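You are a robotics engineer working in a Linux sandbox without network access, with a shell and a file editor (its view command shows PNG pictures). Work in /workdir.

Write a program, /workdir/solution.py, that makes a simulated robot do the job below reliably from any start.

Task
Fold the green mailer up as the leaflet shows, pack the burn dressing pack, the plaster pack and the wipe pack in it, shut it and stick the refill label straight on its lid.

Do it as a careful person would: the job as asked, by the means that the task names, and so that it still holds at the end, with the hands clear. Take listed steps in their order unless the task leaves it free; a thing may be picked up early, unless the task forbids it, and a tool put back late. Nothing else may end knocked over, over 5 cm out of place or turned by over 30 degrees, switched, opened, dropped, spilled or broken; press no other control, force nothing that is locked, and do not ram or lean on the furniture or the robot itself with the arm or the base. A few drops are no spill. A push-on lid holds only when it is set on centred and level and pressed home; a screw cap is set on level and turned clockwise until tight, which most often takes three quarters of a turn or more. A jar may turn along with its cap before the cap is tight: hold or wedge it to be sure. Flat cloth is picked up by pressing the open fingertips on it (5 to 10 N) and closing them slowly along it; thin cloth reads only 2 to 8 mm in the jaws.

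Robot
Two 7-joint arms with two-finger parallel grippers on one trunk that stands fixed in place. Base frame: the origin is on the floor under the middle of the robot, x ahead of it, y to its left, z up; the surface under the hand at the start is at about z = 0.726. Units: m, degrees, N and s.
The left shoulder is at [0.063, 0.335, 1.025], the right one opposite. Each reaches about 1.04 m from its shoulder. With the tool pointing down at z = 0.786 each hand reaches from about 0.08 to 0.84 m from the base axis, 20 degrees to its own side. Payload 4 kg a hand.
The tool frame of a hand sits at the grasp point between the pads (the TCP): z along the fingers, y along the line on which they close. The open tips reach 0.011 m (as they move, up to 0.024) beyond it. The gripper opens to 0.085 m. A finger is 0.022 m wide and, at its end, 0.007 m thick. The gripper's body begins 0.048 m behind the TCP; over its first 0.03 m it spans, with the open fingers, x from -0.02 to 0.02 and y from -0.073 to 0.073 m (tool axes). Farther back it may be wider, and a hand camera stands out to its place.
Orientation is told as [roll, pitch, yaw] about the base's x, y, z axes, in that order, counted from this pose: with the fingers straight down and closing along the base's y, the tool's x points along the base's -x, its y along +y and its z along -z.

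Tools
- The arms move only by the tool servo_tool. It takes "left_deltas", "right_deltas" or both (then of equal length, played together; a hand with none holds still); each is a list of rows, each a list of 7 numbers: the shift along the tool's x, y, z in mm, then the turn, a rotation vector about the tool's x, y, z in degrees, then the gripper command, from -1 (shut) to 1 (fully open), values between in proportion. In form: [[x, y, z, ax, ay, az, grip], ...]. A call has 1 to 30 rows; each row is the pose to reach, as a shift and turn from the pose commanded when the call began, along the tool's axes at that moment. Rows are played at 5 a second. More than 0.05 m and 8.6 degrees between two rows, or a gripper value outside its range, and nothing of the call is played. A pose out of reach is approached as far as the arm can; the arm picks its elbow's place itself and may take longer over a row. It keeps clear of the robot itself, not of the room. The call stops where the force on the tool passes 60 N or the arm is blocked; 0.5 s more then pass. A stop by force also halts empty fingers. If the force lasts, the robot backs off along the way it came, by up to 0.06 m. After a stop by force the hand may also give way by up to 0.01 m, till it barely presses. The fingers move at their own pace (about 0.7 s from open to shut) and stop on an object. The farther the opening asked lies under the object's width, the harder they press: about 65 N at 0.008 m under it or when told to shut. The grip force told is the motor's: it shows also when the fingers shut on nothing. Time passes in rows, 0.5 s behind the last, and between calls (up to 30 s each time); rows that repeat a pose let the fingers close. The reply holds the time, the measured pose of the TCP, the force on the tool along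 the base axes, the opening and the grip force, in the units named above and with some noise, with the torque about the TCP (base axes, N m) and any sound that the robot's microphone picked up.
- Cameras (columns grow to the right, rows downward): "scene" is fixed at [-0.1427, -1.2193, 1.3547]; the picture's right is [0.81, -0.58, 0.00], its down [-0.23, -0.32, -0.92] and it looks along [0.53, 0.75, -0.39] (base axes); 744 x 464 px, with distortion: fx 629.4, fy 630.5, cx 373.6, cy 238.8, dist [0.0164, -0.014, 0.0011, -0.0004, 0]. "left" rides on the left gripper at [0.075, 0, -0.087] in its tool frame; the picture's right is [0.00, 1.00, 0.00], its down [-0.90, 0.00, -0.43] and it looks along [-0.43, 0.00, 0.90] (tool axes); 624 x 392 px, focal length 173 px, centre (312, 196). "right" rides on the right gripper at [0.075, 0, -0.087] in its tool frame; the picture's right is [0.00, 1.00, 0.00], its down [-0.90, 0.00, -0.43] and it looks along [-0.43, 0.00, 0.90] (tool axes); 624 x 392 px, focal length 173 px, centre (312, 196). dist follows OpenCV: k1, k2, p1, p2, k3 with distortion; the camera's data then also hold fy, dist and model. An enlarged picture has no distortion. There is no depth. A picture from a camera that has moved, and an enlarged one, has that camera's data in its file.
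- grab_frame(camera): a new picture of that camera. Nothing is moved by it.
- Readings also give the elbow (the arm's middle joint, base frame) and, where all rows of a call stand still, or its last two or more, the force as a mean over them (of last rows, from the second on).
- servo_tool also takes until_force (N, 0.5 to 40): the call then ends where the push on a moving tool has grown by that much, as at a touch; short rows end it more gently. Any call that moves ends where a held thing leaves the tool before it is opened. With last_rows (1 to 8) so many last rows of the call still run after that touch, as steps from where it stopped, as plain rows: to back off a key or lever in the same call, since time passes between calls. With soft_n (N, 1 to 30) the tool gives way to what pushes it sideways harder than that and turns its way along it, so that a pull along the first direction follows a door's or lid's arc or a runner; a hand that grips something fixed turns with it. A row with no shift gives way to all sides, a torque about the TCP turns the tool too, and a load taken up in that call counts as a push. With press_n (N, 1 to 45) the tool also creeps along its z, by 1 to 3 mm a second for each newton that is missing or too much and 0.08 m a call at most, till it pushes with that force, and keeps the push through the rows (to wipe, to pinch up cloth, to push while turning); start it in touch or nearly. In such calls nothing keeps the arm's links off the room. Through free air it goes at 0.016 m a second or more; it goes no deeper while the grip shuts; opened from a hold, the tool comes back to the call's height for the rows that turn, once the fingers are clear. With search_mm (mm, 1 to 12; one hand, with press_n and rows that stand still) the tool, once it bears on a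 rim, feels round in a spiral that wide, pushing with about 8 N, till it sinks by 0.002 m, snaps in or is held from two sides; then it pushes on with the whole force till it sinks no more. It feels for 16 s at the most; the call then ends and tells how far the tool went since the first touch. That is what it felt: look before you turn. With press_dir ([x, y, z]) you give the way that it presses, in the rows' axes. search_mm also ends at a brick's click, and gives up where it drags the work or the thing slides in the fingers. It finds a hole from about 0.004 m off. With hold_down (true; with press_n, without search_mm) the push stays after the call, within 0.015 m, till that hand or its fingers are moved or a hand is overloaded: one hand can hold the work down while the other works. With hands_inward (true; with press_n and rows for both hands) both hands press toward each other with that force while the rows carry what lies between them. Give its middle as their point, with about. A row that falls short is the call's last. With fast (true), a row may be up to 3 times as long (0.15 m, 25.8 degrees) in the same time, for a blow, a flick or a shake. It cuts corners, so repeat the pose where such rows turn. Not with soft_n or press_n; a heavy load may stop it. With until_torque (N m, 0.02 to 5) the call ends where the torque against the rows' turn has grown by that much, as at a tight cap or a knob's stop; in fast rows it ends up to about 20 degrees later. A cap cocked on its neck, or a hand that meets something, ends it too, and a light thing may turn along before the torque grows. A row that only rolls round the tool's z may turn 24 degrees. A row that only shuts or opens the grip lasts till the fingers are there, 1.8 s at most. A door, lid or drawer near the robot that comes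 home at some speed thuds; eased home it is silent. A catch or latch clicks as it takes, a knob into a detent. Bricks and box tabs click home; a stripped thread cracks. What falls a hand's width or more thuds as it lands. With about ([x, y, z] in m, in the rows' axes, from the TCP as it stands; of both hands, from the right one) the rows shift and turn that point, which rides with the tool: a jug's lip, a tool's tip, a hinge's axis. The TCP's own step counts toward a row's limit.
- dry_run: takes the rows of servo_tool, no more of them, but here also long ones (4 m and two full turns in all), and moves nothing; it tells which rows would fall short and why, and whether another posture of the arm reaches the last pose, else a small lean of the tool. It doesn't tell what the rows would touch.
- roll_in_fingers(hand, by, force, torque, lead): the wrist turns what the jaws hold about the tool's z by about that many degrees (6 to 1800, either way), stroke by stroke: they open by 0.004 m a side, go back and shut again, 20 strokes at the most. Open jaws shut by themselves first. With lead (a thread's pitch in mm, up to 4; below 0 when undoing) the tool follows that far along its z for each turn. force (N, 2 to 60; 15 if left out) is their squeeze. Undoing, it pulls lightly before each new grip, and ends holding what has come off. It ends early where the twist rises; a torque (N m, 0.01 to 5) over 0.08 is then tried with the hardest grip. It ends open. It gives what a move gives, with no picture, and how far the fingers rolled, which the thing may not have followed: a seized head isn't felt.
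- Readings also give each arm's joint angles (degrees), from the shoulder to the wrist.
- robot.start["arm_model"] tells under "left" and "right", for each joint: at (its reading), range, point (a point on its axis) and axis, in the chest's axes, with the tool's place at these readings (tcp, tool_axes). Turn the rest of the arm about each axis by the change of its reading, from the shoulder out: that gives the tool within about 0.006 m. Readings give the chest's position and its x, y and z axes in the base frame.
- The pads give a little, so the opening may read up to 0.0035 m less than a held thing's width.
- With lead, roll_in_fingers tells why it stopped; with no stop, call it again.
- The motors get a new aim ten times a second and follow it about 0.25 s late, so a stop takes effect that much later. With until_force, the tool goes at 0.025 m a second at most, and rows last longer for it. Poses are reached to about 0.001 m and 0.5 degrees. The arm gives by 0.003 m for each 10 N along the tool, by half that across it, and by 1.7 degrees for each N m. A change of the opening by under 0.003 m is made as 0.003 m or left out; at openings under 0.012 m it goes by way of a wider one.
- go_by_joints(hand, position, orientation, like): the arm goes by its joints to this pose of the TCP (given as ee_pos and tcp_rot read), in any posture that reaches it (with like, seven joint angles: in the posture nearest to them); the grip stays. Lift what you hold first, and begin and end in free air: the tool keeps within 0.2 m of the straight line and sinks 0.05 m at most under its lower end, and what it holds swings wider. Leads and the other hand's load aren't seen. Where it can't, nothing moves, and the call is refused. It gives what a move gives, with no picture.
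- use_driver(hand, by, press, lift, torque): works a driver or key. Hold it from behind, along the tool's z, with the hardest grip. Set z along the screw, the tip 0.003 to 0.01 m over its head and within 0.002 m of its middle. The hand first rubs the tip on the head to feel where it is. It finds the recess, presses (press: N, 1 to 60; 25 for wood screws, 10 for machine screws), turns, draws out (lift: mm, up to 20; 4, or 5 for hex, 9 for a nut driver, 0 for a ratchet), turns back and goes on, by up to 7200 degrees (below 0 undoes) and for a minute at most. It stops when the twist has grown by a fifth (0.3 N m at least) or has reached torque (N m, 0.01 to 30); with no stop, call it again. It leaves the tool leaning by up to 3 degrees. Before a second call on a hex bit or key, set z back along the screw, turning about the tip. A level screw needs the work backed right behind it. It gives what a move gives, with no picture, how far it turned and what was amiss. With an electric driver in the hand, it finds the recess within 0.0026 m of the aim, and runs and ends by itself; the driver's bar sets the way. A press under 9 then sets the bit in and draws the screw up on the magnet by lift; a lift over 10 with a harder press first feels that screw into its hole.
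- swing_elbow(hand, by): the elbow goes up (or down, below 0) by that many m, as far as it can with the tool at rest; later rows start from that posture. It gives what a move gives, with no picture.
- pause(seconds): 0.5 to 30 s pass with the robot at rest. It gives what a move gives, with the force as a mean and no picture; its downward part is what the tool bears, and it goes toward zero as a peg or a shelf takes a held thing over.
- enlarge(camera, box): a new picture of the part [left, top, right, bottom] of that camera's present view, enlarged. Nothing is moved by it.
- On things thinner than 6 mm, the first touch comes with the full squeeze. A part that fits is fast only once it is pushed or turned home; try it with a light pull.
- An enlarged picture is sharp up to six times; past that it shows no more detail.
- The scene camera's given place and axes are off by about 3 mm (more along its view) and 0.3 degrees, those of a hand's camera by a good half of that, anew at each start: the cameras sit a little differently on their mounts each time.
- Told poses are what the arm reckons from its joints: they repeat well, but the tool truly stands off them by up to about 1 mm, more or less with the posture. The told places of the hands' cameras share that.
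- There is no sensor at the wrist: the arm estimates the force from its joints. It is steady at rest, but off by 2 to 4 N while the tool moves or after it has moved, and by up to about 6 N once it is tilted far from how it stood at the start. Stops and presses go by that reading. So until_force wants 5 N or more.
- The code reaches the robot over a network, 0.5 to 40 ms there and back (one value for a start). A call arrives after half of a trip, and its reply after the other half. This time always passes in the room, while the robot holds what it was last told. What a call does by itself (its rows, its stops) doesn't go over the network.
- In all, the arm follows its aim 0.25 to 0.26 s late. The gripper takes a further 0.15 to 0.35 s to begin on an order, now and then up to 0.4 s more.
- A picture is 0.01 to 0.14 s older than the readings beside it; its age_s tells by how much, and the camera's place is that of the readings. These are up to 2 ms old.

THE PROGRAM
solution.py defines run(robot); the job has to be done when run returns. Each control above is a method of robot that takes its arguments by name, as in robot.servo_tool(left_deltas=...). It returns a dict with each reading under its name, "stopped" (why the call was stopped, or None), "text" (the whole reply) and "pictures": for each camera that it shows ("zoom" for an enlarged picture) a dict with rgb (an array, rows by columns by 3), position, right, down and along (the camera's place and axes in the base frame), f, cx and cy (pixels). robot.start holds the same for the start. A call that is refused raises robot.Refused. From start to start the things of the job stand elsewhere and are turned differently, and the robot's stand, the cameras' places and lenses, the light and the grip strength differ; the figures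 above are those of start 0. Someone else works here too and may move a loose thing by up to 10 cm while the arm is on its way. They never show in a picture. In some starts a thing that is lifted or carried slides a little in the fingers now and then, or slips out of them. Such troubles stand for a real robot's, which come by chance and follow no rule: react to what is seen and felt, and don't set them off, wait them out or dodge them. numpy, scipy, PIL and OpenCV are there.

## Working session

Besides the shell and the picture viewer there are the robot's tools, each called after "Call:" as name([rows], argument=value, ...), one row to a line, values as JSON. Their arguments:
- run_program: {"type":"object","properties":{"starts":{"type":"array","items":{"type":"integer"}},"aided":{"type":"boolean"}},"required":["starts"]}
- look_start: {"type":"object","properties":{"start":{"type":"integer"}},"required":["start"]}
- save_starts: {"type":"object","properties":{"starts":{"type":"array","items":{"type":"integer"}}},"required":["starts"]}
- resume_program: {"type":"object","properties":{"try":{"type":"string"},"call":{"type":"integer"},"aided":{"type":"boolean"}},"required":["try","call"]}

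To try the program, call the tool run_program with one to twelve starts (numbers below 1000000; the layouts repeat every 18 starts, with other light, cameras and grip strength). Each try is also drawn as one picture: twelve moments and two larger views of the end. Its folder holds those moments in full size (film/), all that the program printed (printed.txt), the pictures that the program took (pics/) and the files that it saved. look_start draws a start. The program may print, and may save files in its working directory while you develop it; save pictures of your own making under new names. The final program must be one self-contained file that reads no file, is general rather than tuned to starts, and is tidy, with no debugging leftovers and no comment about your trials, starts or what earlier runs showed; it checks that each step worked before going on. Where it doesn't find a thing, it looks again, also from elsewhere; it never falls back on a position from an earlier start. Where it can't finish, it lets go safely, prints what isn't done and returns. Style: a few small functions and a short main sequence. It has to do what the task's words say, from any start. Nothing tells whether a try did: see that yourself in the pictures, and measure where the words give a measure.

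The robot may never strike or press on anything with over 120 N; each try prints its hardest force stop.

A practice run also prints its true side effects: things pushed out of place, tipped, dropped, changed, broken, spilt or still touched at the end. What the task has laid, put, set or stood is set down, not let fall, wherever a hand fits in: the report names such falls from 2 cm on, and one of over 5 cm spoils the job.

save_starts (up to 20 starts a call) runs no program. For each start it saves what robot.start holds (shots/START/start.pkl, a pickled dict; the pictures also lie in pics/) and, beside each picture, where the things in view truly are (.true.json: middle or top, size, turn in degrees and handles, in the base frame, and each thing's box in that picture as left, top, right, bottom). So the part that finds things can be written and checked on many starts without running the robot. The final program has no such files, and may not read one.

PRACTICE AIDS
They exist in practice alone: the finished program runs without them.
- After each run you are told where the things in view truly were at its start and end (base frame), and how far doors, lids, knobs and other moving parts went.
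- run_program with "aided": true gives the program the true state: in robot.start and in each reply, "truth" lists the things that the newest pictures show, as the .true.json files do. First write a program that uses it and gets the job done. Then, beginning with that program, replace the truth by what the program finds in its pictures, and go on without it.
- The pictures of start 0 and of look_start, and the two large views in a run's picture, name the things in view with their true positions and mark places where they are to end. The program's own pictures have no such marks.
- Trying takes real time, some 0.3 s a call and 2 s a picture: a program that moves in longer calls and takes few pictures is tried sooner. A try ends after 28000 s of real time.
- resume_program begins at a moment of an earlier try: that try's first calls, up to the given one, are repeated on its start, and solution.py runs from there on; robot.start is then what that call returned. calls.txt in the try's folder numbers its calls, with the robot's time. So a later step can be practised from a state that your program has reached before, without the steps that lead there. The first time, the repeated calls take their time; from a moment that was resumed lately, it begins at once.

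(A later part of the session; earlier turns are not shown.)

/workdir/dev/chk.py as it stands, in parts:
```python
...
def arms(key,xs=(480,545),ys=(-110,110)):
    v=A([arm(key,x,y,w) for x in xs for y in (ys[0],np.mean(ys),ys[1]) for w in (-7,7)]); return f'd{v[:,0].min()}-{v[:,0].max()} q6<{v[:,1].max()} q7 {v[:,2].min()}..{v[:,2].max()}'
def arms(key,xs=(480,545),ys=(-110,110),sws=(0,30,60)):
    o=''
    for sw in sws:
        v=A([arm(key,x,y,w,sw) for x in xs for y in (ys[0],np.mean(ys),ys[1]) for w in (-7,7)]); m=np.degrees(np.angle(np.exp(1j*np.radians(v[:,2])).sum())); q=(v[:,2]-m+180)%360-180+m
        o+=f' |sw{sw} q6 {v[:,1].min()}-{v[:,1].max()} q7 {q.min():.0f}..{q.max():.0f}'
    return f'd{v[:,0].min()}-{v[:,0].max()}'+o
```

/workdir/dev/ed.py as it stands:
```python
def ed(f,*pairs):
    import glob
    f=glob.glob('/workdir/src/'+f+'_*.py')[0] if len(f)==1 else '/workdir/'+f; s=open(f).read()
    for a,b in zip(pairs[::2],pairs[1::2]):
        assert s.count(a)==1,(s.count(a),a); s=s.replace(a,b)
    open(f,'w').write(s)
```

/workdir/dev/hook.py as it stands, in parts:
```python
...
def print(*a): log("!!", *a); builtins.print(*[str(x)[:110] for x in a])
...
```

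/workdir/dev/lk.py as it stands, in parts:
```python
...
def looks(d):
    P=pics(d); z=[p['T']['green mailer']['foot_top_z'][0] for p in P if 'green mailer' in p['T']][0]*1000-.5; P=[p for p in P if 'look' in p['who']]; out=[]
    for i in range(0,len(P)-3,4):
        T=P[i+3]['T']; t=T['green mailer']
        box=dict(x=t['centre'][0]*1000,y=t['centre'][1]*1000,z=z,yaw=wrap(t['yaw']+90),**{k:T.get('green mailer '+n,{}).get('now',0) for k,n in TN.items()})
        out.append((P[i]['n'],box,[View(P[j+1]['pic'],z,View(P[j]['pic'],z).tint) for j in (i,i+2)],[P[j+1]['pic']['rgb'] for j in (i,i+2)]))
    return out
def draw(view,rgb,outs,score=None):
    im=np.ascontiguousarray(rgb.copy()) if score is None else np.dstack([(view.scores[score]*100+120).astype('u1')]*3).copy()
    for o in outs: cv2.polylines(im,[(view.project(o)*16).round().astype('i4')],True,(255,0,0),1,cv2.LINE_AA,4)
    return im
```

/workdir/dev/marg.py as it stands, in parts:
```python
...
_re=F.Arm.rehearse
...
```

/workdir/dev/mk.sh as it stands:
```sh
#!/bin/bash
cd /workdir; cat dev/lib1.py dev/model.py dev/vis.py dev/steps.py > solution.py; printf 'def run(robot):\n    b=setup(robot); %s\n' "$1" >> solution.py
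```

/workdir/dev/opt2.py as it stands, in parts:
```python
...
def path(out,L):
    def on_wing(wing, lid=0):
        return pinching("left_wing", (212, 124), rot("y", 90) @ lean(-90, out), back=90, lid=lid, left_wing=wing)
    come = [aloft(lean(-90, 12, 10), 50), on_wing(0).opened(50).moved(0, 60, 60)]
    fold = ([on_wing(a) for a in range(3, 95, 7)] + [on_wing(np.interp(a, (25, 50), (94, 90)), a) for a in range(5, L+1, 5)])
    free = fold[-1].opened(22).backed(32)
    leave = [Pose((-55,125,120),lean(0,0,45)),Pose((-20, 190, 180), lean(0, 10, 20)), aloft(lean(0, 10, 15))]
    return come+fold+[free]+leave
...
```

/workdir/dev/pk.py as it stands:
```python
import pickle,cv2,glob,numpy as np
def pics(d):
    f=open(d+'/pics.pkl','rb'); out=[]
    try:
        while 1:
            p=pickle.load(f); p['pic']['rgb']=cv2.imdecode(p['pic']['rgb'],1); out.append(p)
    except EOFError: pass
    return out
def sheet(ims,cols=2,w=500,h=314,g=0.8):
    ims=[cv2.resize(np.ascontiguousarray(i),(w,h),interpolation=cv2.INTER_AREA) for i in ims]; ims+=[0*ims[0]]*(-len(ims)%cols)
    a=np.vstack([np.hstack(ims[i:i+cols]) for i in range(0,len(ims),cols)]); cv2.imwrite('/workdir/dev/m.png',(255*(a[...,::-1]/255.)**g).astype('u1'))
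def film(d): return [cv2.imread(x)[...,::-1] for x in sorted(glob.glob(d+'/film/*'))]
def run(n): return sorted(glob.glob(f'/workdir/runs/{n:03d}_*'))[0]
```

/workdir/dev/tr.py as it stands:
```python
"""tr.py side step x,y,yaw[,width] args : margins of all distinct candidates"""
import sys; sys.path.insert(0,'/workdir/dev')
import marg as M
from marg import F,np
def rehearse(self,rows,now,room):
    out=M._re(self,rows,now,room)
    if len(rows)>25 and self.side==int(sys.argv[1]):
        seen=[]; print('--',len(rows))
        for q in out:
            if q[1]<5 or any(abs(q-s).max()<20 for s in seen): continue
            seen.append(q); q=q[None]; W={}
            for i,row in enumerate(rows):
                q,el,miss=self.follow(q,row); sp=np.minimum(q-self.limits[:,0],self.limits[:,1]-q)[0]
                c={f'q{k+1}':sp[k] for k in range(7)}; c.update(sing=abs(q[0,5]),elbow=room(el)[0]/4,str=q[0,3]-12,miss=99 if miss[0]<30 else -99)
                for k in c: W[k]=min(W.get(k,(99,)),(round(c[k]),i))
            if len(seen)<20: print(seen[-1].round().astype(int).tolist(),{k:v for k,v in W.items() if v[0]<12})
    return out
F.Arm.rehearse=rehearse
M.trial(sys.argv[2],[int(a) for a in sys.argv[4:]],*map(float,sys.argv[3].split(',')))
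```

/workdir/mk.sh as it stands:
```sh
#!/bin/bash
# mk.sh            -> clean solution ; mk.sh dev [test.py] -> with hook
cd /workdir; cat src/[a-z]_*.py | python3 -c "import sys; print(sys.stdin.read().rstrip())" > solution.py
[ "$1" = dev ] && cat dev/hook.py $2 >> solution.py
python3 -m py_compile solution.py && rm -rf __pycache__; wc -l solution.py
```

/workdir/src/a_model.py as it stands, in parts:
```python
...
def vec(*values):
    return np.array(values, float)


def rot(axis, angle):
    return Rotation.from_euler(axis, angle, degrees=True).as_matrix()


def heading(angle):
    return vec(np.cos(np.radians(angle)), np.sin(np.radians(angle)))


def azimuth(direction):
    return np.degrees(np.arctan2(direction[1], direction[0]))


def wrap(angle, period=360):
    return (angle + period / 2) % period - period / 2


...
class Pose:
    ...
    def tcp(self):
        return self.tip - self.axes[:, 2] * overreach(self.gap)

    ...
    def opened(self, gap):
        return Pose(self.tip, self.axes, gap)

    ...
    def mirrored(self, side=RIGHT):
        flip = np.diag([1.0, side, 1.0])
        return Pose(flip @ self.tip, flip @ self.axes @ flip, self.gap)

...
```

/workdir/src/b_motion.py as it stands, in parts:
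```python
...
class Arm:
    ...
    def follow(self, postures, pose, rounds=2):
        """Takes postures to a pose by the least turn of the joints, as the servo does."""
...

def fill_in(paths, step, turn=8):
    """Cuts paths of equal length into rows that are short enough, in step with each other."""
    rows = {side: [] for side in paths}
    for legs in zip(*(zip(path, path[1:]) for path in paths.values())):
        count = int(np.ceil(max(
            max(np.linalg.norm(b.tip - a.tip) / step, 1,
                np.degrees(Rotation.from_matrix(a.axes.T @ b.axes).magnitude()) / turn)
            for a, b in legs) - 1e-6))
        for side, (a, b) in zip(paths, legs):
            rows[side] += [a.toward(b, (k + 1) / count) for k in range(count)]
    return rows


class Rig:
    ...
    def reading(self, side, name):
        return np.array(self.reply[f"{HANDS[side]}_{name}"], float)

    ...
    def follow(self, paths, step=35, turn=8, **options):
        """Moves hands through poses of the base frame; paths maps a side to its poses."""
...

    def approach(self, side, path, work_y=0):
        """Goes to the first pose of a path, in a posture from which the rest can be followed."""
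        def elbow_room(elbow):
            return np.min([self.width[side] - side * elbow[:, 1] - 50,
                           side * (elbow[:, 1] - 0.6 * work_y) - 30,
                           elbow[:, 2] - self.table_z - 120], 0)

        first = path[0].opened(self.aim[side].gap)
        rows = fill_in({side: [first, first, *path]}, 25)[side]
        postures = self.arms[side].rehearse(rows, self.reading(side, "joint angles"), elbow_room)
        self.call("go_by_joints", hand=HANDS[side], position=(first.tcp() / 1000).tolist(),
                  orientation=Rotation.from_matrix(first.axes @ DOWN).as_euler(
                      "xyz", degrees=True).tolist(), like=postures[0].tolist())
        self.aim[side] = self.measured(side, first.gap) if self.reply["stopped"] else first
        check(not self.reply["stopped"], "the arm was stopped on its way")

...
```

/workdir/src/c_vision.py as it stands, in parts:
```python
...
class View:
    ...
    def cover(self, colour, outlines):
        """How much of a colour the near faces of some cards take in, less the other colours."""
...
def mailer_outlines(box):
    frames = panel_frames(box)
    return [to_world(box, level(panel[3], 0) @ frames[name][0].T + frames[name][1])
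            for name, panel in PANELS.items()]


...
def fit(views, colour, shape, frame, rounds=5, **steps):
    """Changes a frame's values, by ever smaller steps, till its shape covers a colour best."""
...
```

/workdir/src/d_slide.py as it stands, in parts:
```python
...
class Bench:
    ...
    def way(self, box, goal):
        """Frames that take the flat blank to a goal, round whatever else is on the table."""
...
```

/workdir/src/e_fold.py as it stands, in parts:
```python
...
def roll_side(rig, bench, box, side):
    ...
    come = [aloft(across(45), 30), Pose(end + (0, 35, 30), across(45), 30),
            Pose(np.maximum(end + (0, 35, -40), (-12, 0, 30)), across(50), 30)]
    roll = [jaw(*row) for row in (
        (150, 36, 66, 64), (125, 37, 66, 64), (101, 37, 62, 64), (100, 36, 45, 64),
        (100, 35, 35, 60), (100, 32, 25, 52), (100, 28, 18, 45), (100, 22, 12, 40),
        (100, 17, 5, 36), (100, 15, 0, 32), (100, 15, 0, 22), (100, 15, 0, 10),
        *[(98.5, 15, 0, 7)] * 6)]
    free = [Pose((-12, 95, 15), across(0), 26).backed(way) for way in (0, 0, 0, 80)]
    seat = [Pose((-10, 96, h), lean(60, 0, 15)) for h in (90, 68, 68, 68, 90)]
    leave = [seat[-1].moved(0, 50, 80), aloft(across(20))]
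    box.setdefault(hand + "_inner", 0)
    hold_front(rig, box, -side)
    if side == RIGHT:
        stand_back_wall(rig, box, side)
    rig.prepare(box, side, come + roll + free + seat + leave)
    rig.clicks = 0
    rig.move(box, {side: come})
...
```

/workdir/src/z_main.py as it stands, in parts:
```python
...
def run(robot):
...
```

```bash
cd /workdir && python3 - <<'P'
import sys; sys.path.insert(0,'dev')
from ed import ed
s=open('src/b_motion.py').read()
a=s.index('    def rehearse'); b=s.index('def fill_in')
s=s[:a]+'''    def postures(self, pose):
        """Postures that reach a pose, with the elbow swung about and the wrist bent either way."""
        upper, fore, hand = np.linalg.norm(np.diff([*self.points[1:6:2], self.tcp], axis=0), axis=1)
        reach = (pose.tcp() - hand * pose.axes[:, 2] - self.points[1]) * (1, self.side, 1)
        span = np.linalg.norm(reach)
        bend = np.degrees(np.arccos(np.clip((span**2 - upper**2 - fore**2) / 2 / upper / fore, -1, 1)))
        slope = azimuth((reach[2], np.hypot(*reach[:2]))) - azimuth((upper, 0) + fore * heading(bend))
        swings = Rotation.from_rotvec(np.outer(range(-81, 82, 3), reach / span), degrees=True)
        shoulders = swings * Rotation.from_euler("ZY", (azimuth(reach), slope), degrees=True)
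        wrists = (shoulders * Rotation.from_euler("y", bend, degrees=True)).inv()
        wrists = wrists * Rotation.from_matrix(pose.mirrored(self.side).axes @ rot("z", 180))
        found = np.c_[shoulders.as_euler("ZYZ", degrees=True) * (-1, 1, 1), [bend] * len(swings),
                      wrists.as_euler("ZYZ", degrees=True)]
        return wrap(np.r_[found, found * (1, 1, 1, 1, 1, -1, 1) + (0, 0, 0, 0, 180, 0, 180)])

    def rehearse(self, path, now, elbow_room):
        """The posture to begin a path in that keeps farthest from all limits, and its margin."""
        first = postures = self.follow(self.postures(path[0]), path[0])[0]
        margin = np.full(len(first), 22.0)
        for row in fill_in({0: [path[0], *path]}, 20, 6)[0]:
            postures, elbow, miss = self.follow(postures, row)
            spare = np.minimum(postures - self.limits[:, 0], self.limits[:, 1] - postures)
            margin = np.min([margin, spare.min(1), abs(postures[:, 5]), elbow_room(elbow) / 4,
                             postures[:, 3] - 12, np.where(miss < 30, 99, -99)], 0)
        best = np.argmax(margin - 0.02 * np.linalg.norm(first - now, axis=1))
        return first[best], margin[best]


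'''+s[b:]
open('src/b_motion.py','w').write(s)
ed('b','''    def approach(self, side, path, work_y=0):
        """Goes to the first pose of a path, in a posture from which the rest can be followed."""
        def elbow_room''','''    def rehearse(self, side, path, work_y):
        def elbow_room''','''        first = path[0].opened(self.aim[side].gap)
        rows = fill_in({side: [first, first, *path]}, 25)[side]
        postures = self.arms[side].rehearse(rows, self.reading(side, "joint angles"), elbow_room)
''','''        return self.arms[side].rehearse(path, self.reading(side, "joint angles"), elbow_room)

    def approach(self, side, path, work_y=0):
        """Goes to the first pose of a path, in a posture from which the rest can be followed."""
        first, (posture, _) = path[0].opened(self.aim[side].gap), self.rehearse(side, path, work_y)
''','like=postures[0].tolist()','like=posture.tolist()')
ed('dev/marg.py','''def rehearse(self,rows,now,room):
    out=_re(self,rows,now,room); q=out[:1]; worst=(99,)''','''def rehearse(self,path,now,room):
    out=_re(self,path,now,room); q=out[0][None]; worst=(99,); rows=F.fill_in({0:[path[0],*path]},20,6)[0]''')
ed('dev/tr.py','''def rehearse(self,rows,now,room):
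    out=M._re(self,rows,now,room)''','''def rehearse(self,path,now,room):
    out=M._re(self,path,now,room); rows=F.fill_in({0:[path[0],*path]},20,6)[0]''','for q in out:','for q in self.postures(path[0]):','if len(seen)<20:','if min(W.values())[0]>-15:')
P
./mk.sh; for s in fold_wings fold_tuck shut_lid; do echo $s; python3 dev/marg.py $s 630,-44,0,490 630,-44,0,700 630,30,0,700; done;  for s in "raise_side 1" "roll_side 1" "fold_ears 1"; do echo $s; python3 dev/marg.py $s 520,-216,0,488 520,-168,0,512 545,-116,0,572 600,0,0,700; done; for s in "raise_side -1" "roll_side -1" "fold_ears -1" fold_back fold_front; do echo $s; python3 dev/marg.py $s 507,-124,0,488 550,0,0 490,180,0; done; python3 dev/tr.py 1 raise_side 520,-168,0,512 1
```

```text
1160 solution.py
fold_wings
630,-44,0,490 L16:elbow@0/65 R12:q4@48/65
630,-44,0,700 L20:q7@47/65 R12:q4@48/65
630,30,0,700 L13:q4@48/65 R20:q6@0/65
fold_tuck
630,-44,0,490 R22:elbow@50/63 L28:elbow@0/25
630,-44,0,700 R22:elbow@50/63 L49:q6@8/25
630,30,0,700 R23:elbow@50/63 L48:q6@7/25
shut_lid
630,-44,0,490 R23:sing@40/52 L28:elbow@0/25
630,-44,0,700 R23:sing@40/52 L49:q6@8/25
630,30,0,700 R23:q7@40/52 L48:q6@7/25
raise_side 1
520,-216,0,488 R23:elbow@12/18 L19:q4@6/48
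520,-168,0,512 R24:elbow@7/18 L20:elbow@27/48
545,-116,0,572 R25:elbow@2/18 L19:elbow@27/48
600,0,0,700 R32:sing@17/18 L21:elbow@27/48
roll_side 1
520,-216,0,488 R23:elbow@12/18 L15:elbow@62/82
520,-168,0,512 R24:elbow@7/18 L10:elbow@61/82
545,-116,0,572 R25:elbow@2/18 L9:elbow@62/82
600,0,0,700 R32:sing@17/18 L9:elbow@62/82
fold_ears 1
520,-216,0,488 R23:elbow@12/18 L15:elbow@95/136
520,-168,0,512 R24:elbow@7/18 L12:elbow@95/136
545,-116,0,572 R25:elbow@2/18 L12:elbow@95/136
600,0,0,700 R32:sing@17/18 L17:elbow@95/136
raise_side -1
507,-124,0,488 L25:sing@17/18 R21:elbow@9/53
550,0,0 L22:sing@17/18 R22:elbow@32/53
490,180,0 L25:q4@16/18 R14:q4@6/53
roll_side -1
507,-124,0,488 L25:sing@17/18 R22:elbow@31/37 R3:sing@30/82
550,0,0 L22:sing@17/18 R24:elbow@0/37 R4:elbow@61/82
490,180,0 L25:q4@16/18 R34:sing@18/37 R14:elbow@20/82
fold_ears -1
507,-124,0,488 L25:sing@17/18 R12:sing@95/136
550,0,0 L22:sing@17/18 R13:elbow@95/136
490,180,0 L25:q4@16/18 R11:elbow@95/136
fold_back
507,-124,0,488 L25:sing@17/18 R22:q6@0/72
550,0,0 L22:sing@17/18 R27:q5@71/72
490,180,0 L25:q4@16/18 R23:q5@71/72
fold_front
507,-124,0,488 L18:elbow@24/81 R23:elbow@0/21
550,0,0 L15:q7@24/81 R41:elbow@0/21
490,180,0 R22:elbow@24/81 L27:elbow@20/21
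-- 48
[33, 14, 31, 110, -66, 56, 29] {}
[49, 19, 53, 110, -71, 64, 33] {}
[60, 28, 75, 110, -78, 77, 37] {'q6': (9, 8), 'elbow': (7, 27)}
[63, 44, 94, 110, -88, 99, 39] {'q6': (-4, 8), 'elbow': (1, 27)}
[63, 44, 94, 110, 92, -99, -141] {'q6': (-4, 8), 'q7': (-12, 27), 'elbow': (1, 27)}
```

```bash
cd /workdir && sed -i 's/lean(60, 0, 15))/lean(-40, 0, 15))/' src/e_fold.py && ./mk.sh && python3 dev/marg.py roll_side -1 537,-124,0,488 600,0,0 576,80,0;  python3 dev/marg.py roll_side 1 520,-216,0,488 520,-168,0,512 545,-116,0,572 600,0,0,700; ./mk.sh dev
```

```text
1160 solution.py
537,-124,0,488 L24:sing@17/18 R24:elbow@0/37 R14:sing@33/78
600,0,0 L27:elbow@0/18 R26:elbow@0/37 R14:elbow@35/78
576,80,0 L23:elbow@8/18 R31:elbow@0/37 R13:elbow@35/78
520,-216,0,488 R23:elbow@12/18 L17:elbow@35/78
520,-168,0,512 R24:elbow@7/18 L12:elbow@35/78
545,-116,0,572 R25:elbow@2/18 L12:elbow@35/78
600,0,0,700 R32:sing@17/18 L14:elbow@35/78
1238 solution.py
```

Call:
run_program(starts=[6], aided=true)

```text
start 6: the program ran to its end; ended at 564 s after 222 calls; force stops 0; side effects: none; picture: runs/048_start6/film.png
truly, at the start (base frame, m): green mailer middle [0.567, 0.004, 0.727], turned -95.0 degrees; burn dressing pack middle [0.612, -0.397, 0.738], turned -113.0 degrees; green mailer inside top [0.571, 0.003, 0.729], turned -95.0 degrees; plaster pack middle [0.536, -0.365, 0.738], turned -115.0 degrees; wipe pack middle [0.691, -0.429, 0.738], turned -111.0 degrees; refill label middle [0.54, 0.365, 0.801], turned -94.0 degrees; green mailer front wall middle [0.471, 0.012, 0.727], turned to 0.0 degrees (shut 90.0, open 0.0); green mailer left front ear middle [0.483, 0.134, 0.727], turned to -0.0 degrees (shut 90.0, open 0.0); green mailer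 left outer wall middle [0.578, 0.136, 0.727], turned to 0.0 degrees (shut 90.0, open 0.0); refill tray middle [0.612, -0.397, 0.733], turned -113.0 degrees; green mailer right front ear middle [0.461, -0.11, 0.727], turned to -0.0 degrees (shut 90.0, open 0.0); green mailer left wall top middle [0.582, 0.174, 0.727], turned to 0.0 degrees (shut 90.0, open 0.0); green mailer right inner wall middle [0.548, -0.204, 0.727], turned to 0.0 degrees (shut 90.0, open 0.0); green mailer left inner wall middle [0.585, 0.211, 0.727], turned to 0.0 degrees (shut 90.0, open 0.0); green mailer right outer wall middle [0.555, -0.129, 0.727], turned to 0.0 degrees (shut 90.0, open 0.0); green mailer right wall top middle [0.551, -0.167, 0.727], turned to 0.0 degrees (shut 90.0, open 0.0)
truly, at the end (base frame, m): green mailer middle [0.577, 0.0, 0.727], turned -91.0 degrees; burn dressing pack middle [0.612, -0.397, 0.738], turned -113.0 degrees; green mailer inside top [0.581, 0.0, 0.729], turned -91.0 degrees; plaster pack middle [0.536, -0.365, 0.738], turned -115.0 degrees; wipe pack middle [0.691, -0.429, 0.738], turned -111.0 degrees; refill label middle [0.54, 0.365, 0.801], turned -94.0 degrees; green mailer right lid wing middle [0.658, -0.115, 0.855], turned to -0.6 degrees (shut 90.0, open 0.0); green mailer left lid wing middle [0.663, 0.11, 0.855], turned to 1.2 degrees (shut 90.0, open 0.0); green mailer right inner wall middle [0.575, -0.114, 0.801], turned to 70.3 degrees (shut 90.0, open 0.0); green mailer right wall top middle [0.574, -0.144, 0.783], turned to 35.5 degrees (shut 90.0, open 0.0); green mailer tuck flap middle [0.676, -0.003, 0.944], turned to -0.0 degrees (shut 90.0, open 0.0); label feeder middle [0.577, 0.362, 0.763], turned -94.0 degrees; green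 mailer left front ear middle [0.513, 0.124, 0.76], turned to -0.0 degrees (shut 90.0, open 0.0); green mailer right front ear middle [0.535, -0.094, 0.765], turned to 89.6 degrees (shut 90.0, open 0.0); green mailer right outer wall middle [0.575, -0.121, 0.754], turned to 49.1 degrees (shut 90.0, open 0.0); green mailer left inner wall middle [0.583, 0.208, 0.73], turned to 1.0 degrees (shut 90.0, open 0.0)
truly, parts that move: green mailer front wall turns from 90 (shut) to 0 (open) degrees: 0 at the start, 0 to 134.1 on the way, 79.5 at the end; green mailer left front ear turns from 90 (shut) to 0 (open) degrees: -0 at the start, -0.1 to -0 on the way, -0 at the end; green mailer left outer wall turns from 90 (shut) to 0 (open) degrees: 0 at the start, 0 to 2.2 on the way, 0.6 at the end; green mailer right front ear turns from 90 (shut) to 0 (open) degrees: -0 at the start, -1.4 to 171.7 on the way, 89.6 at the end; green mailer left wall top turns from 90 (shut) to 0 (open) degrees: 0 at the start, 0 to 5.5 on the way, 0.9 at the end; green mailer right inner wall turns from 90 (shut) to 0 (open) degrees: 0 at the start, 0 to 120 on the way, 70.3 at the end; green mailer left inner wall turns from 90 (shut) to 0 (open) degrees: 0 at the start, 0 to 4.9 on the way, 1 at the end; green mailer right outer wall turns from 90 (shut) to 0 (open) degrees: 0 at the start, -0.4 to 90.6 on the way, 49.1 at the end
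Trying to roll the right wall in: the side wall's tabs did not click home.
Trying to roll the right wall in: the side wall's tabs did not click home.
Trying to roll the right wall in: the side wall's tabs did not click home.
Trying to roll the right wall in: the side wall's tabs did not click home.
Trying to roll the right wall in: the side wall's tabs did not click home.
Stopped, as a step keeps failing. Not done: roll the right wall in, fold the left ears in, raise the left wall, roll the left wall in, set the box straigh
```

```bash
cd /workdir && cat > dev/lg.sh <<'E'
#!/bin/bash
# lg.sh RUN 'from' 'to' : part of a log without routine lines
d=$(ls -d /workdir/runs/$(printf %03d $1)_* | head -1)
sed -n "/${2:-==}/,/${3:-ZZZ}/p" $d/log.txt | grep -v 'hold_front\|leave_front\|/approach.*\] $\|overview' | sed 's/^\([0-9]*\) [a-z_]*\//\1 /; s/g0.0\/[0-9]*//g' | cut -c1-${W:-170}
E
chmod +x dev/lg.sh; dev/lg.sh 48 | grep "LOOK\|=="; dev/lg.sh 48 '== roll' | head -32
```

```text
== slide the blank to the table's edge after call 6
  LOOK err [4.0, 1.1, -6.5, -0.2]  0s
  LOOK err [3.4, -0.6, 0.2, 0.5]  1s
== fold the front wall after call 27
  LOOK err [1.7, -1.7, 0.2, 0.0] front=84/79 1s
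== fold the back wall after call 41
  LOOK err [9.1, -0.1, 0.2, 0.1] back=84/82 front=73/78 1s
== fold the right ears in after call 66
  LOOK err [0.1, -2.9, 0.2, 0.1] front=82/80 back=70/70 right_front_ear=99/77 right_back_ear=96/88 1s
== raise the right wall after call 87
  LOOK err [-0.5, 0.1, 0.2, 0.1] front=82/80 back=70/71 right_outer=48/48 1s
== roll the right wall in after call 111
  LOOK err [-9.5, 0.1, 0.2, -0.3] front=90/80 back=78/81 right_front_ear=177/90 right_back_ear=78/87 right_outer=48/50 right_inner=189/64 2s
== roll the right wall in after call 134
  LOOK err [-3.9, 0.3, 0.2, -0.7] front=85/80 back=78/79 right_front_ear=86/90 right_back_ear=83/86 right_outer=48/50 right_inner=131/68 2s
== roll the right wall in after call 157
  LOOK err [-5.9, -0.2, 0.2, -0.2] front=87/80 back=78/80 right_front_ear=86/90 right_back_ear=91/87 right_outer=48/50 right_inner=203/70 2s
== roll the right wall in after call 180
  LOOK err [-5.9, -1.0, 0.2, -0.4] front=87/80 back=78/80 right_front_ear=51/90 right_back_ear=96/87 right_outer=48/50 right_inner=198/70 1s
== roll the right wall in after call 203
== roll the right wall in after call 111
118 stand_back_wall:882 t288 R[164,-60,194]F[0,0,2] box[601,2,0,0] 
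119 stand_back_wall:883 t292 R[75,-60,203]F[0,0,1] box[601,1,0,0] B=89 lid=2
120 stand_back_wall:884 t294 R[-19,-230,310]F[2,1,1] box[601,1,0,0] B=81 lid=1
121 approach:351 t300 R[-19,-230,310]F[2,0,-1] q[-29,26,-18,92,-44,64,28] box[601,1,0,0] B=79
122 roll_side:910 t303 R[-12,-229,67]F[1,0,2]g30.0/0 box[601,1,0,0] B=78 row=47
123 roll_side:911 t309 R[-12,-78,55]F[0,-2,6]g62.4/2 box[601,3,0,0] B=79 rbe=100 rfe=100 riw=29 row=91 rwt=69
124 roll_side:911 t314 R[-11,-95,15]F[0,2,2]g9.2/9 box[601,1,0,0] B=82 rbe=90 rfe=90 riw=119 row=90 rwt=60
125 roll_side:912 t317 R[-9,-97,90]F[-1,0,2] box[601,2,0,0] low=1 lid=0 rbe=88 riw=66 row=52 rwt=36
126 roll_side:913 t320 R[-9,-97,90]F[0,0,0] box[601,2,0,0] rbe=87 row=50 rwt=37
127 roll_side:914 t323 R[-19,-231,310]F[1,0,1] box[601,2,0,0] B=81 low=0
!! Trying to roll the right wall in: the side wall's tabs did not click home.
  LOOK err [-9.5, 0.1, 0.2, -0.3] front=90/80 back=78/81 right_front_ear=177/90 right_back_ear=78/87 right_outer=48/50 right_inner=189/64 2s
== roll the right wall in after call 134
140 approach:351 t346 R[-21,-230,310]F[1,0,2] q[-4,26,15,85,-48,79,125] box[593,1,0,0] B=78
141 stand_back_wall:882 t348 R[135,-60,194]F[1,0,2] box[593,1,0,0] 
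142 stand_back_wall:883 t352 R[74,-60,203]F[0,0,1] box[593,1,0,0] B=89 lid=2
143 stand_back_wall:884 t354 R[-21,-231,310]F[2,0,0] box[592,1,0,0] B=81 lid=1
145 roll_side:910 t362 R[-12,-229,66]F[0,0,1]g30.0/0 box[592,1,0,0] 
146 roll_side:911 t370 R[-13,-77,52]F[2,-2,2]g59.5/1 box[593,2,0,0] B=80 rbe=89 riw=67 row=89 rwt=37
147 roll_side:911 t375 R[-13,-95,15]F[1,1,2]g9.2/12 box[593,1,0,0] B=82 rbe=90 riw=119 row=90 rwt=61
148 roll_side:912 t378 R[-11,-96,90]F[-1,0,1] box[593,1,0,0] lid=0 rbe=88 riw=68 row=51 rwt=36
149 roll_side:913 t382 R[-11,-96,90]F[0,0,0] box[593,1,0,0] rbe=86 row=50
150 roll_side:914 t384 R[-22,-230,310]F[2,0,0] box[593,1,0,0] B=79
!! Trying to roll the right wall in: the side wall's tabs did not click home.
  LOOK err [-3.9, 0.3, 0.2, -0.7] front=85/80 back=78/79 right_front_ear=86/90 right_back_ear=83/86 right_outer=48/50 right_inner=131/68 2s
== roll the right wall in after call 157
164 stand_back_wall:882 t408 R[137,-59,194]F[2,-1,1] box[589,1,-1,0] 
165 stand_back_wall:883 t411 R[75,-59,202]F[1,0,0] box[589,1,-1,0] B=89 lid=2 rlw=-1
166 stand_back_wall:884 t414 R[-19,-231,309]F[1,2,1] box[589,1,-1,0] B=82 lid=1
167 approach:351 t419 R[-19,-230,309]F[1,1,1] q[-26,23,-13,96,-47,64,30] box[589,1,-1,0] B=81
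168 roll_side:910 t422 R[-11,-229,66]F[2,0,1]g30.0/0 box[589,1,-1,0] 
```

```bash
cd /workdir && python3 - <<'P'
import sys,time; sys.path.insert(0,'/workdir/dev')
from lk import *
L=looks(run(48)); ims=[]
for n,box,views,rgb in L[1:7]:
    fr=['front','back']; f=fit(views,'green',mailer_outlines,box,6,**dict.fromkeys(fr,16)); print(n,np.round([f[k]-box[k] for k in('x','y','yaw',*fr)],1),round(f['cover']/255))
    if n==63:
        g={**box,'x':box['x']+9.1,'front':73,'back':84}; print(fit(views,'green',mailer_outlines,g,0)['cover']/255)
        ims+=[draw(v,r,mailer_outlines(box),s) for v,r in zip(views,rgb) for s in (None,'green')]
sheet(ims,2,620,390)
P
```

```text
20 [ 3.8 -0.2  0.4  1.5  0. ] 263736
24 [3.4 0.2 0.5 3.  0. ] 285200
38 [ 1.7 -1.7  0.   5.  -3. ] 151323
63 [ 1.1 -0.8  0.8  2.5  0. ] 116300
114330.73788341541
84 [ 1.1 -2.1  0.   1.5  0. ] 165592
108 [ 0.9 -0.2 -0.1  1.5  0. ] 144991
```

View /workdir/dev/m.png

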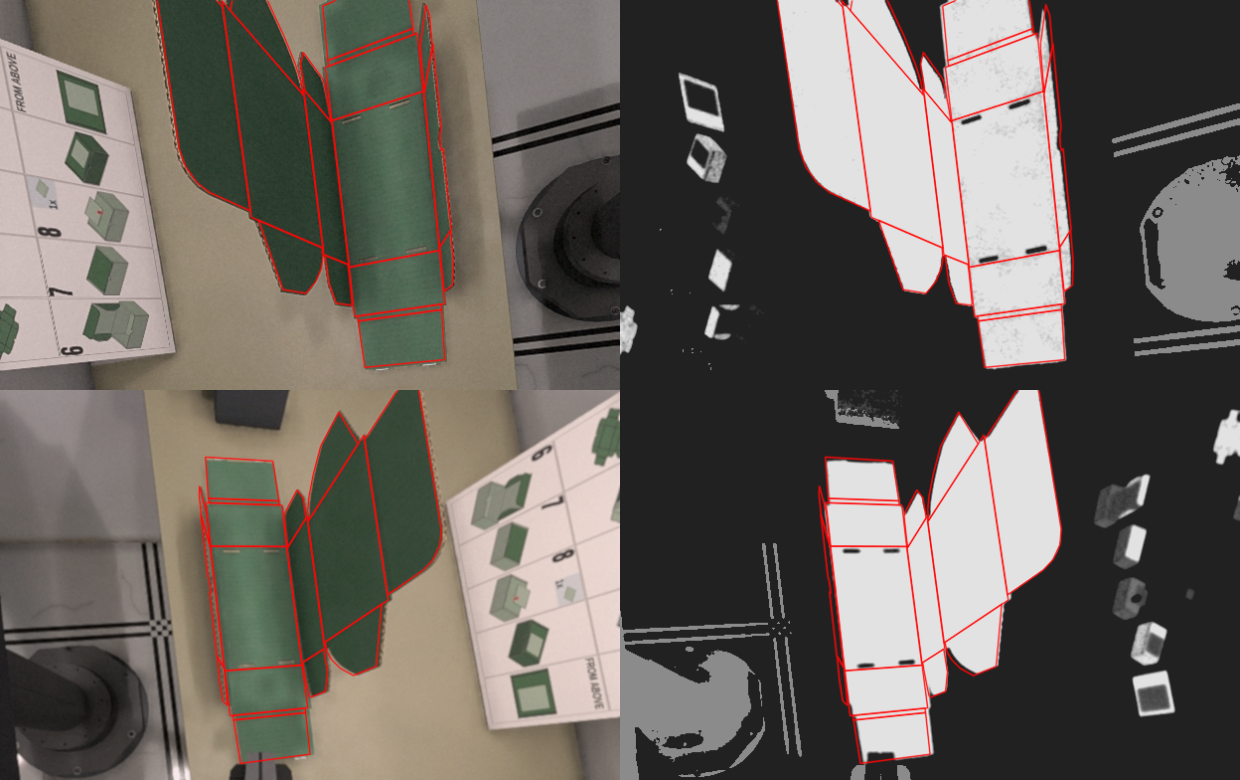

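```bash
cd /workdir && cat > dev/t2.py <<'P'
import sys,time; sys.path.insert(0,'/workdir/dev')
from lk import *
from scipy import optimize
L=looks(run(48))[3:8]+looks(run(47))[3:8]
def nm(views,f,steps):
    names=list(steps); sc=vec(*steps.values()); x0=vec(*[f[k] for k in names])
    def cost(x):
        o=mailer_outlines({**f,**dict(zip(names,x0+x*sc))}); return -sum(v.cover('green',o) for v in views)
    r=optimize.minimize(cost,0*x0,method='Nelder-Mead',options=dict(initial_simplex=np.r_[[0*x0],np.eye(len(x0))],xatol=.03,fatol=1e9,maxfev=400))
    return {**f,**dict(zip(names,x0+r.x*sc))}
for sig,N in ((0,0),(0,1),(3,0),(6,0)):
    rng=np.random.default_rng(0); E=[]; t=time.time()
    for n,box,views,rgb in L:
        for v in views:
            v.__dict__.setdefault('g0',v.scores['green']); v.scores['green']=cv2.GaussianBlur(v.g0,(0,0),sig) if sig else v.g0
        for k in range(3):
            f=dict(box); 
            for c,s in dict(x=10,y=5,yaw=3,front=8,back=8).items(): f[c]+=rng.normal()*s
            f=fit(views,'green',mailer_outlines,f,2); f=fit(views,'green',mailer_outlines,f,6,front=32,back=32)
            if N: f=nm(views,f,dict(x=5,y=3,yaw=1.5,front=5,back=3))
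            E.append([f[c]-box[c] for c in('x','y','yaw','front','back')])
    E=np.array(E); print(sig,N,np.sqrt((E**2).mean(0)).round(1),abs(E).max(0).round(1),round(time.time()-t))
P
python3 dev/t2.py
```

```text
0 0 [16.   1.6  1.7 37.6  4.6] [ 40.6   3.    8.2 154.3  10.6] 13
0 1 [ 1.6  1.2  0.3 30.2  1. ] [  3.2   2.3   0.6 151.2   2.9] 17
3 0 [15.2  1.7  1.7 50.7  4.4] [ 39.1   3.8   8.3 164.3  10.6] 16
6 0 [14.4  1.7  1.3 48.6  4.2] [ 47.4   2.8   6.4 170.3  12.6] 18
```

```bash
cd /workdir && ls src dev && wc -l src/*.py
```

```text
dev:
all.png
chk.py
col.py
ed.py
exp.py
fake.py
hook.py
ik.py
last.sh
lay.png
lay.py
leaf.png
lg.sh
lib0.py
lib1.py
lk.py
m.png
marg.py
mk.sh
model.py
opt1.py
opt2.py
ortho.png
pk.py
res.py
steps.py
t1.py
t2.py
tr.py
v1.py
v2.py
vis.py
x1.py

src:
a_model.py
b_motion.py
c_vision.py
d_slide.py
e_fold.py
f_packs.py
g_lid.py
h_label.py
z_main.py
  180 src/a_model.py
  209 src/b_motion.py
  163 src/c_vision.py
  148 src/d_slide.py
  231 src/e_fold.py
   75 src/f_packs.py
   86 src/g_lid.py
   28 src/h_label.py
   41 src/z_main.py
 1161 total
```

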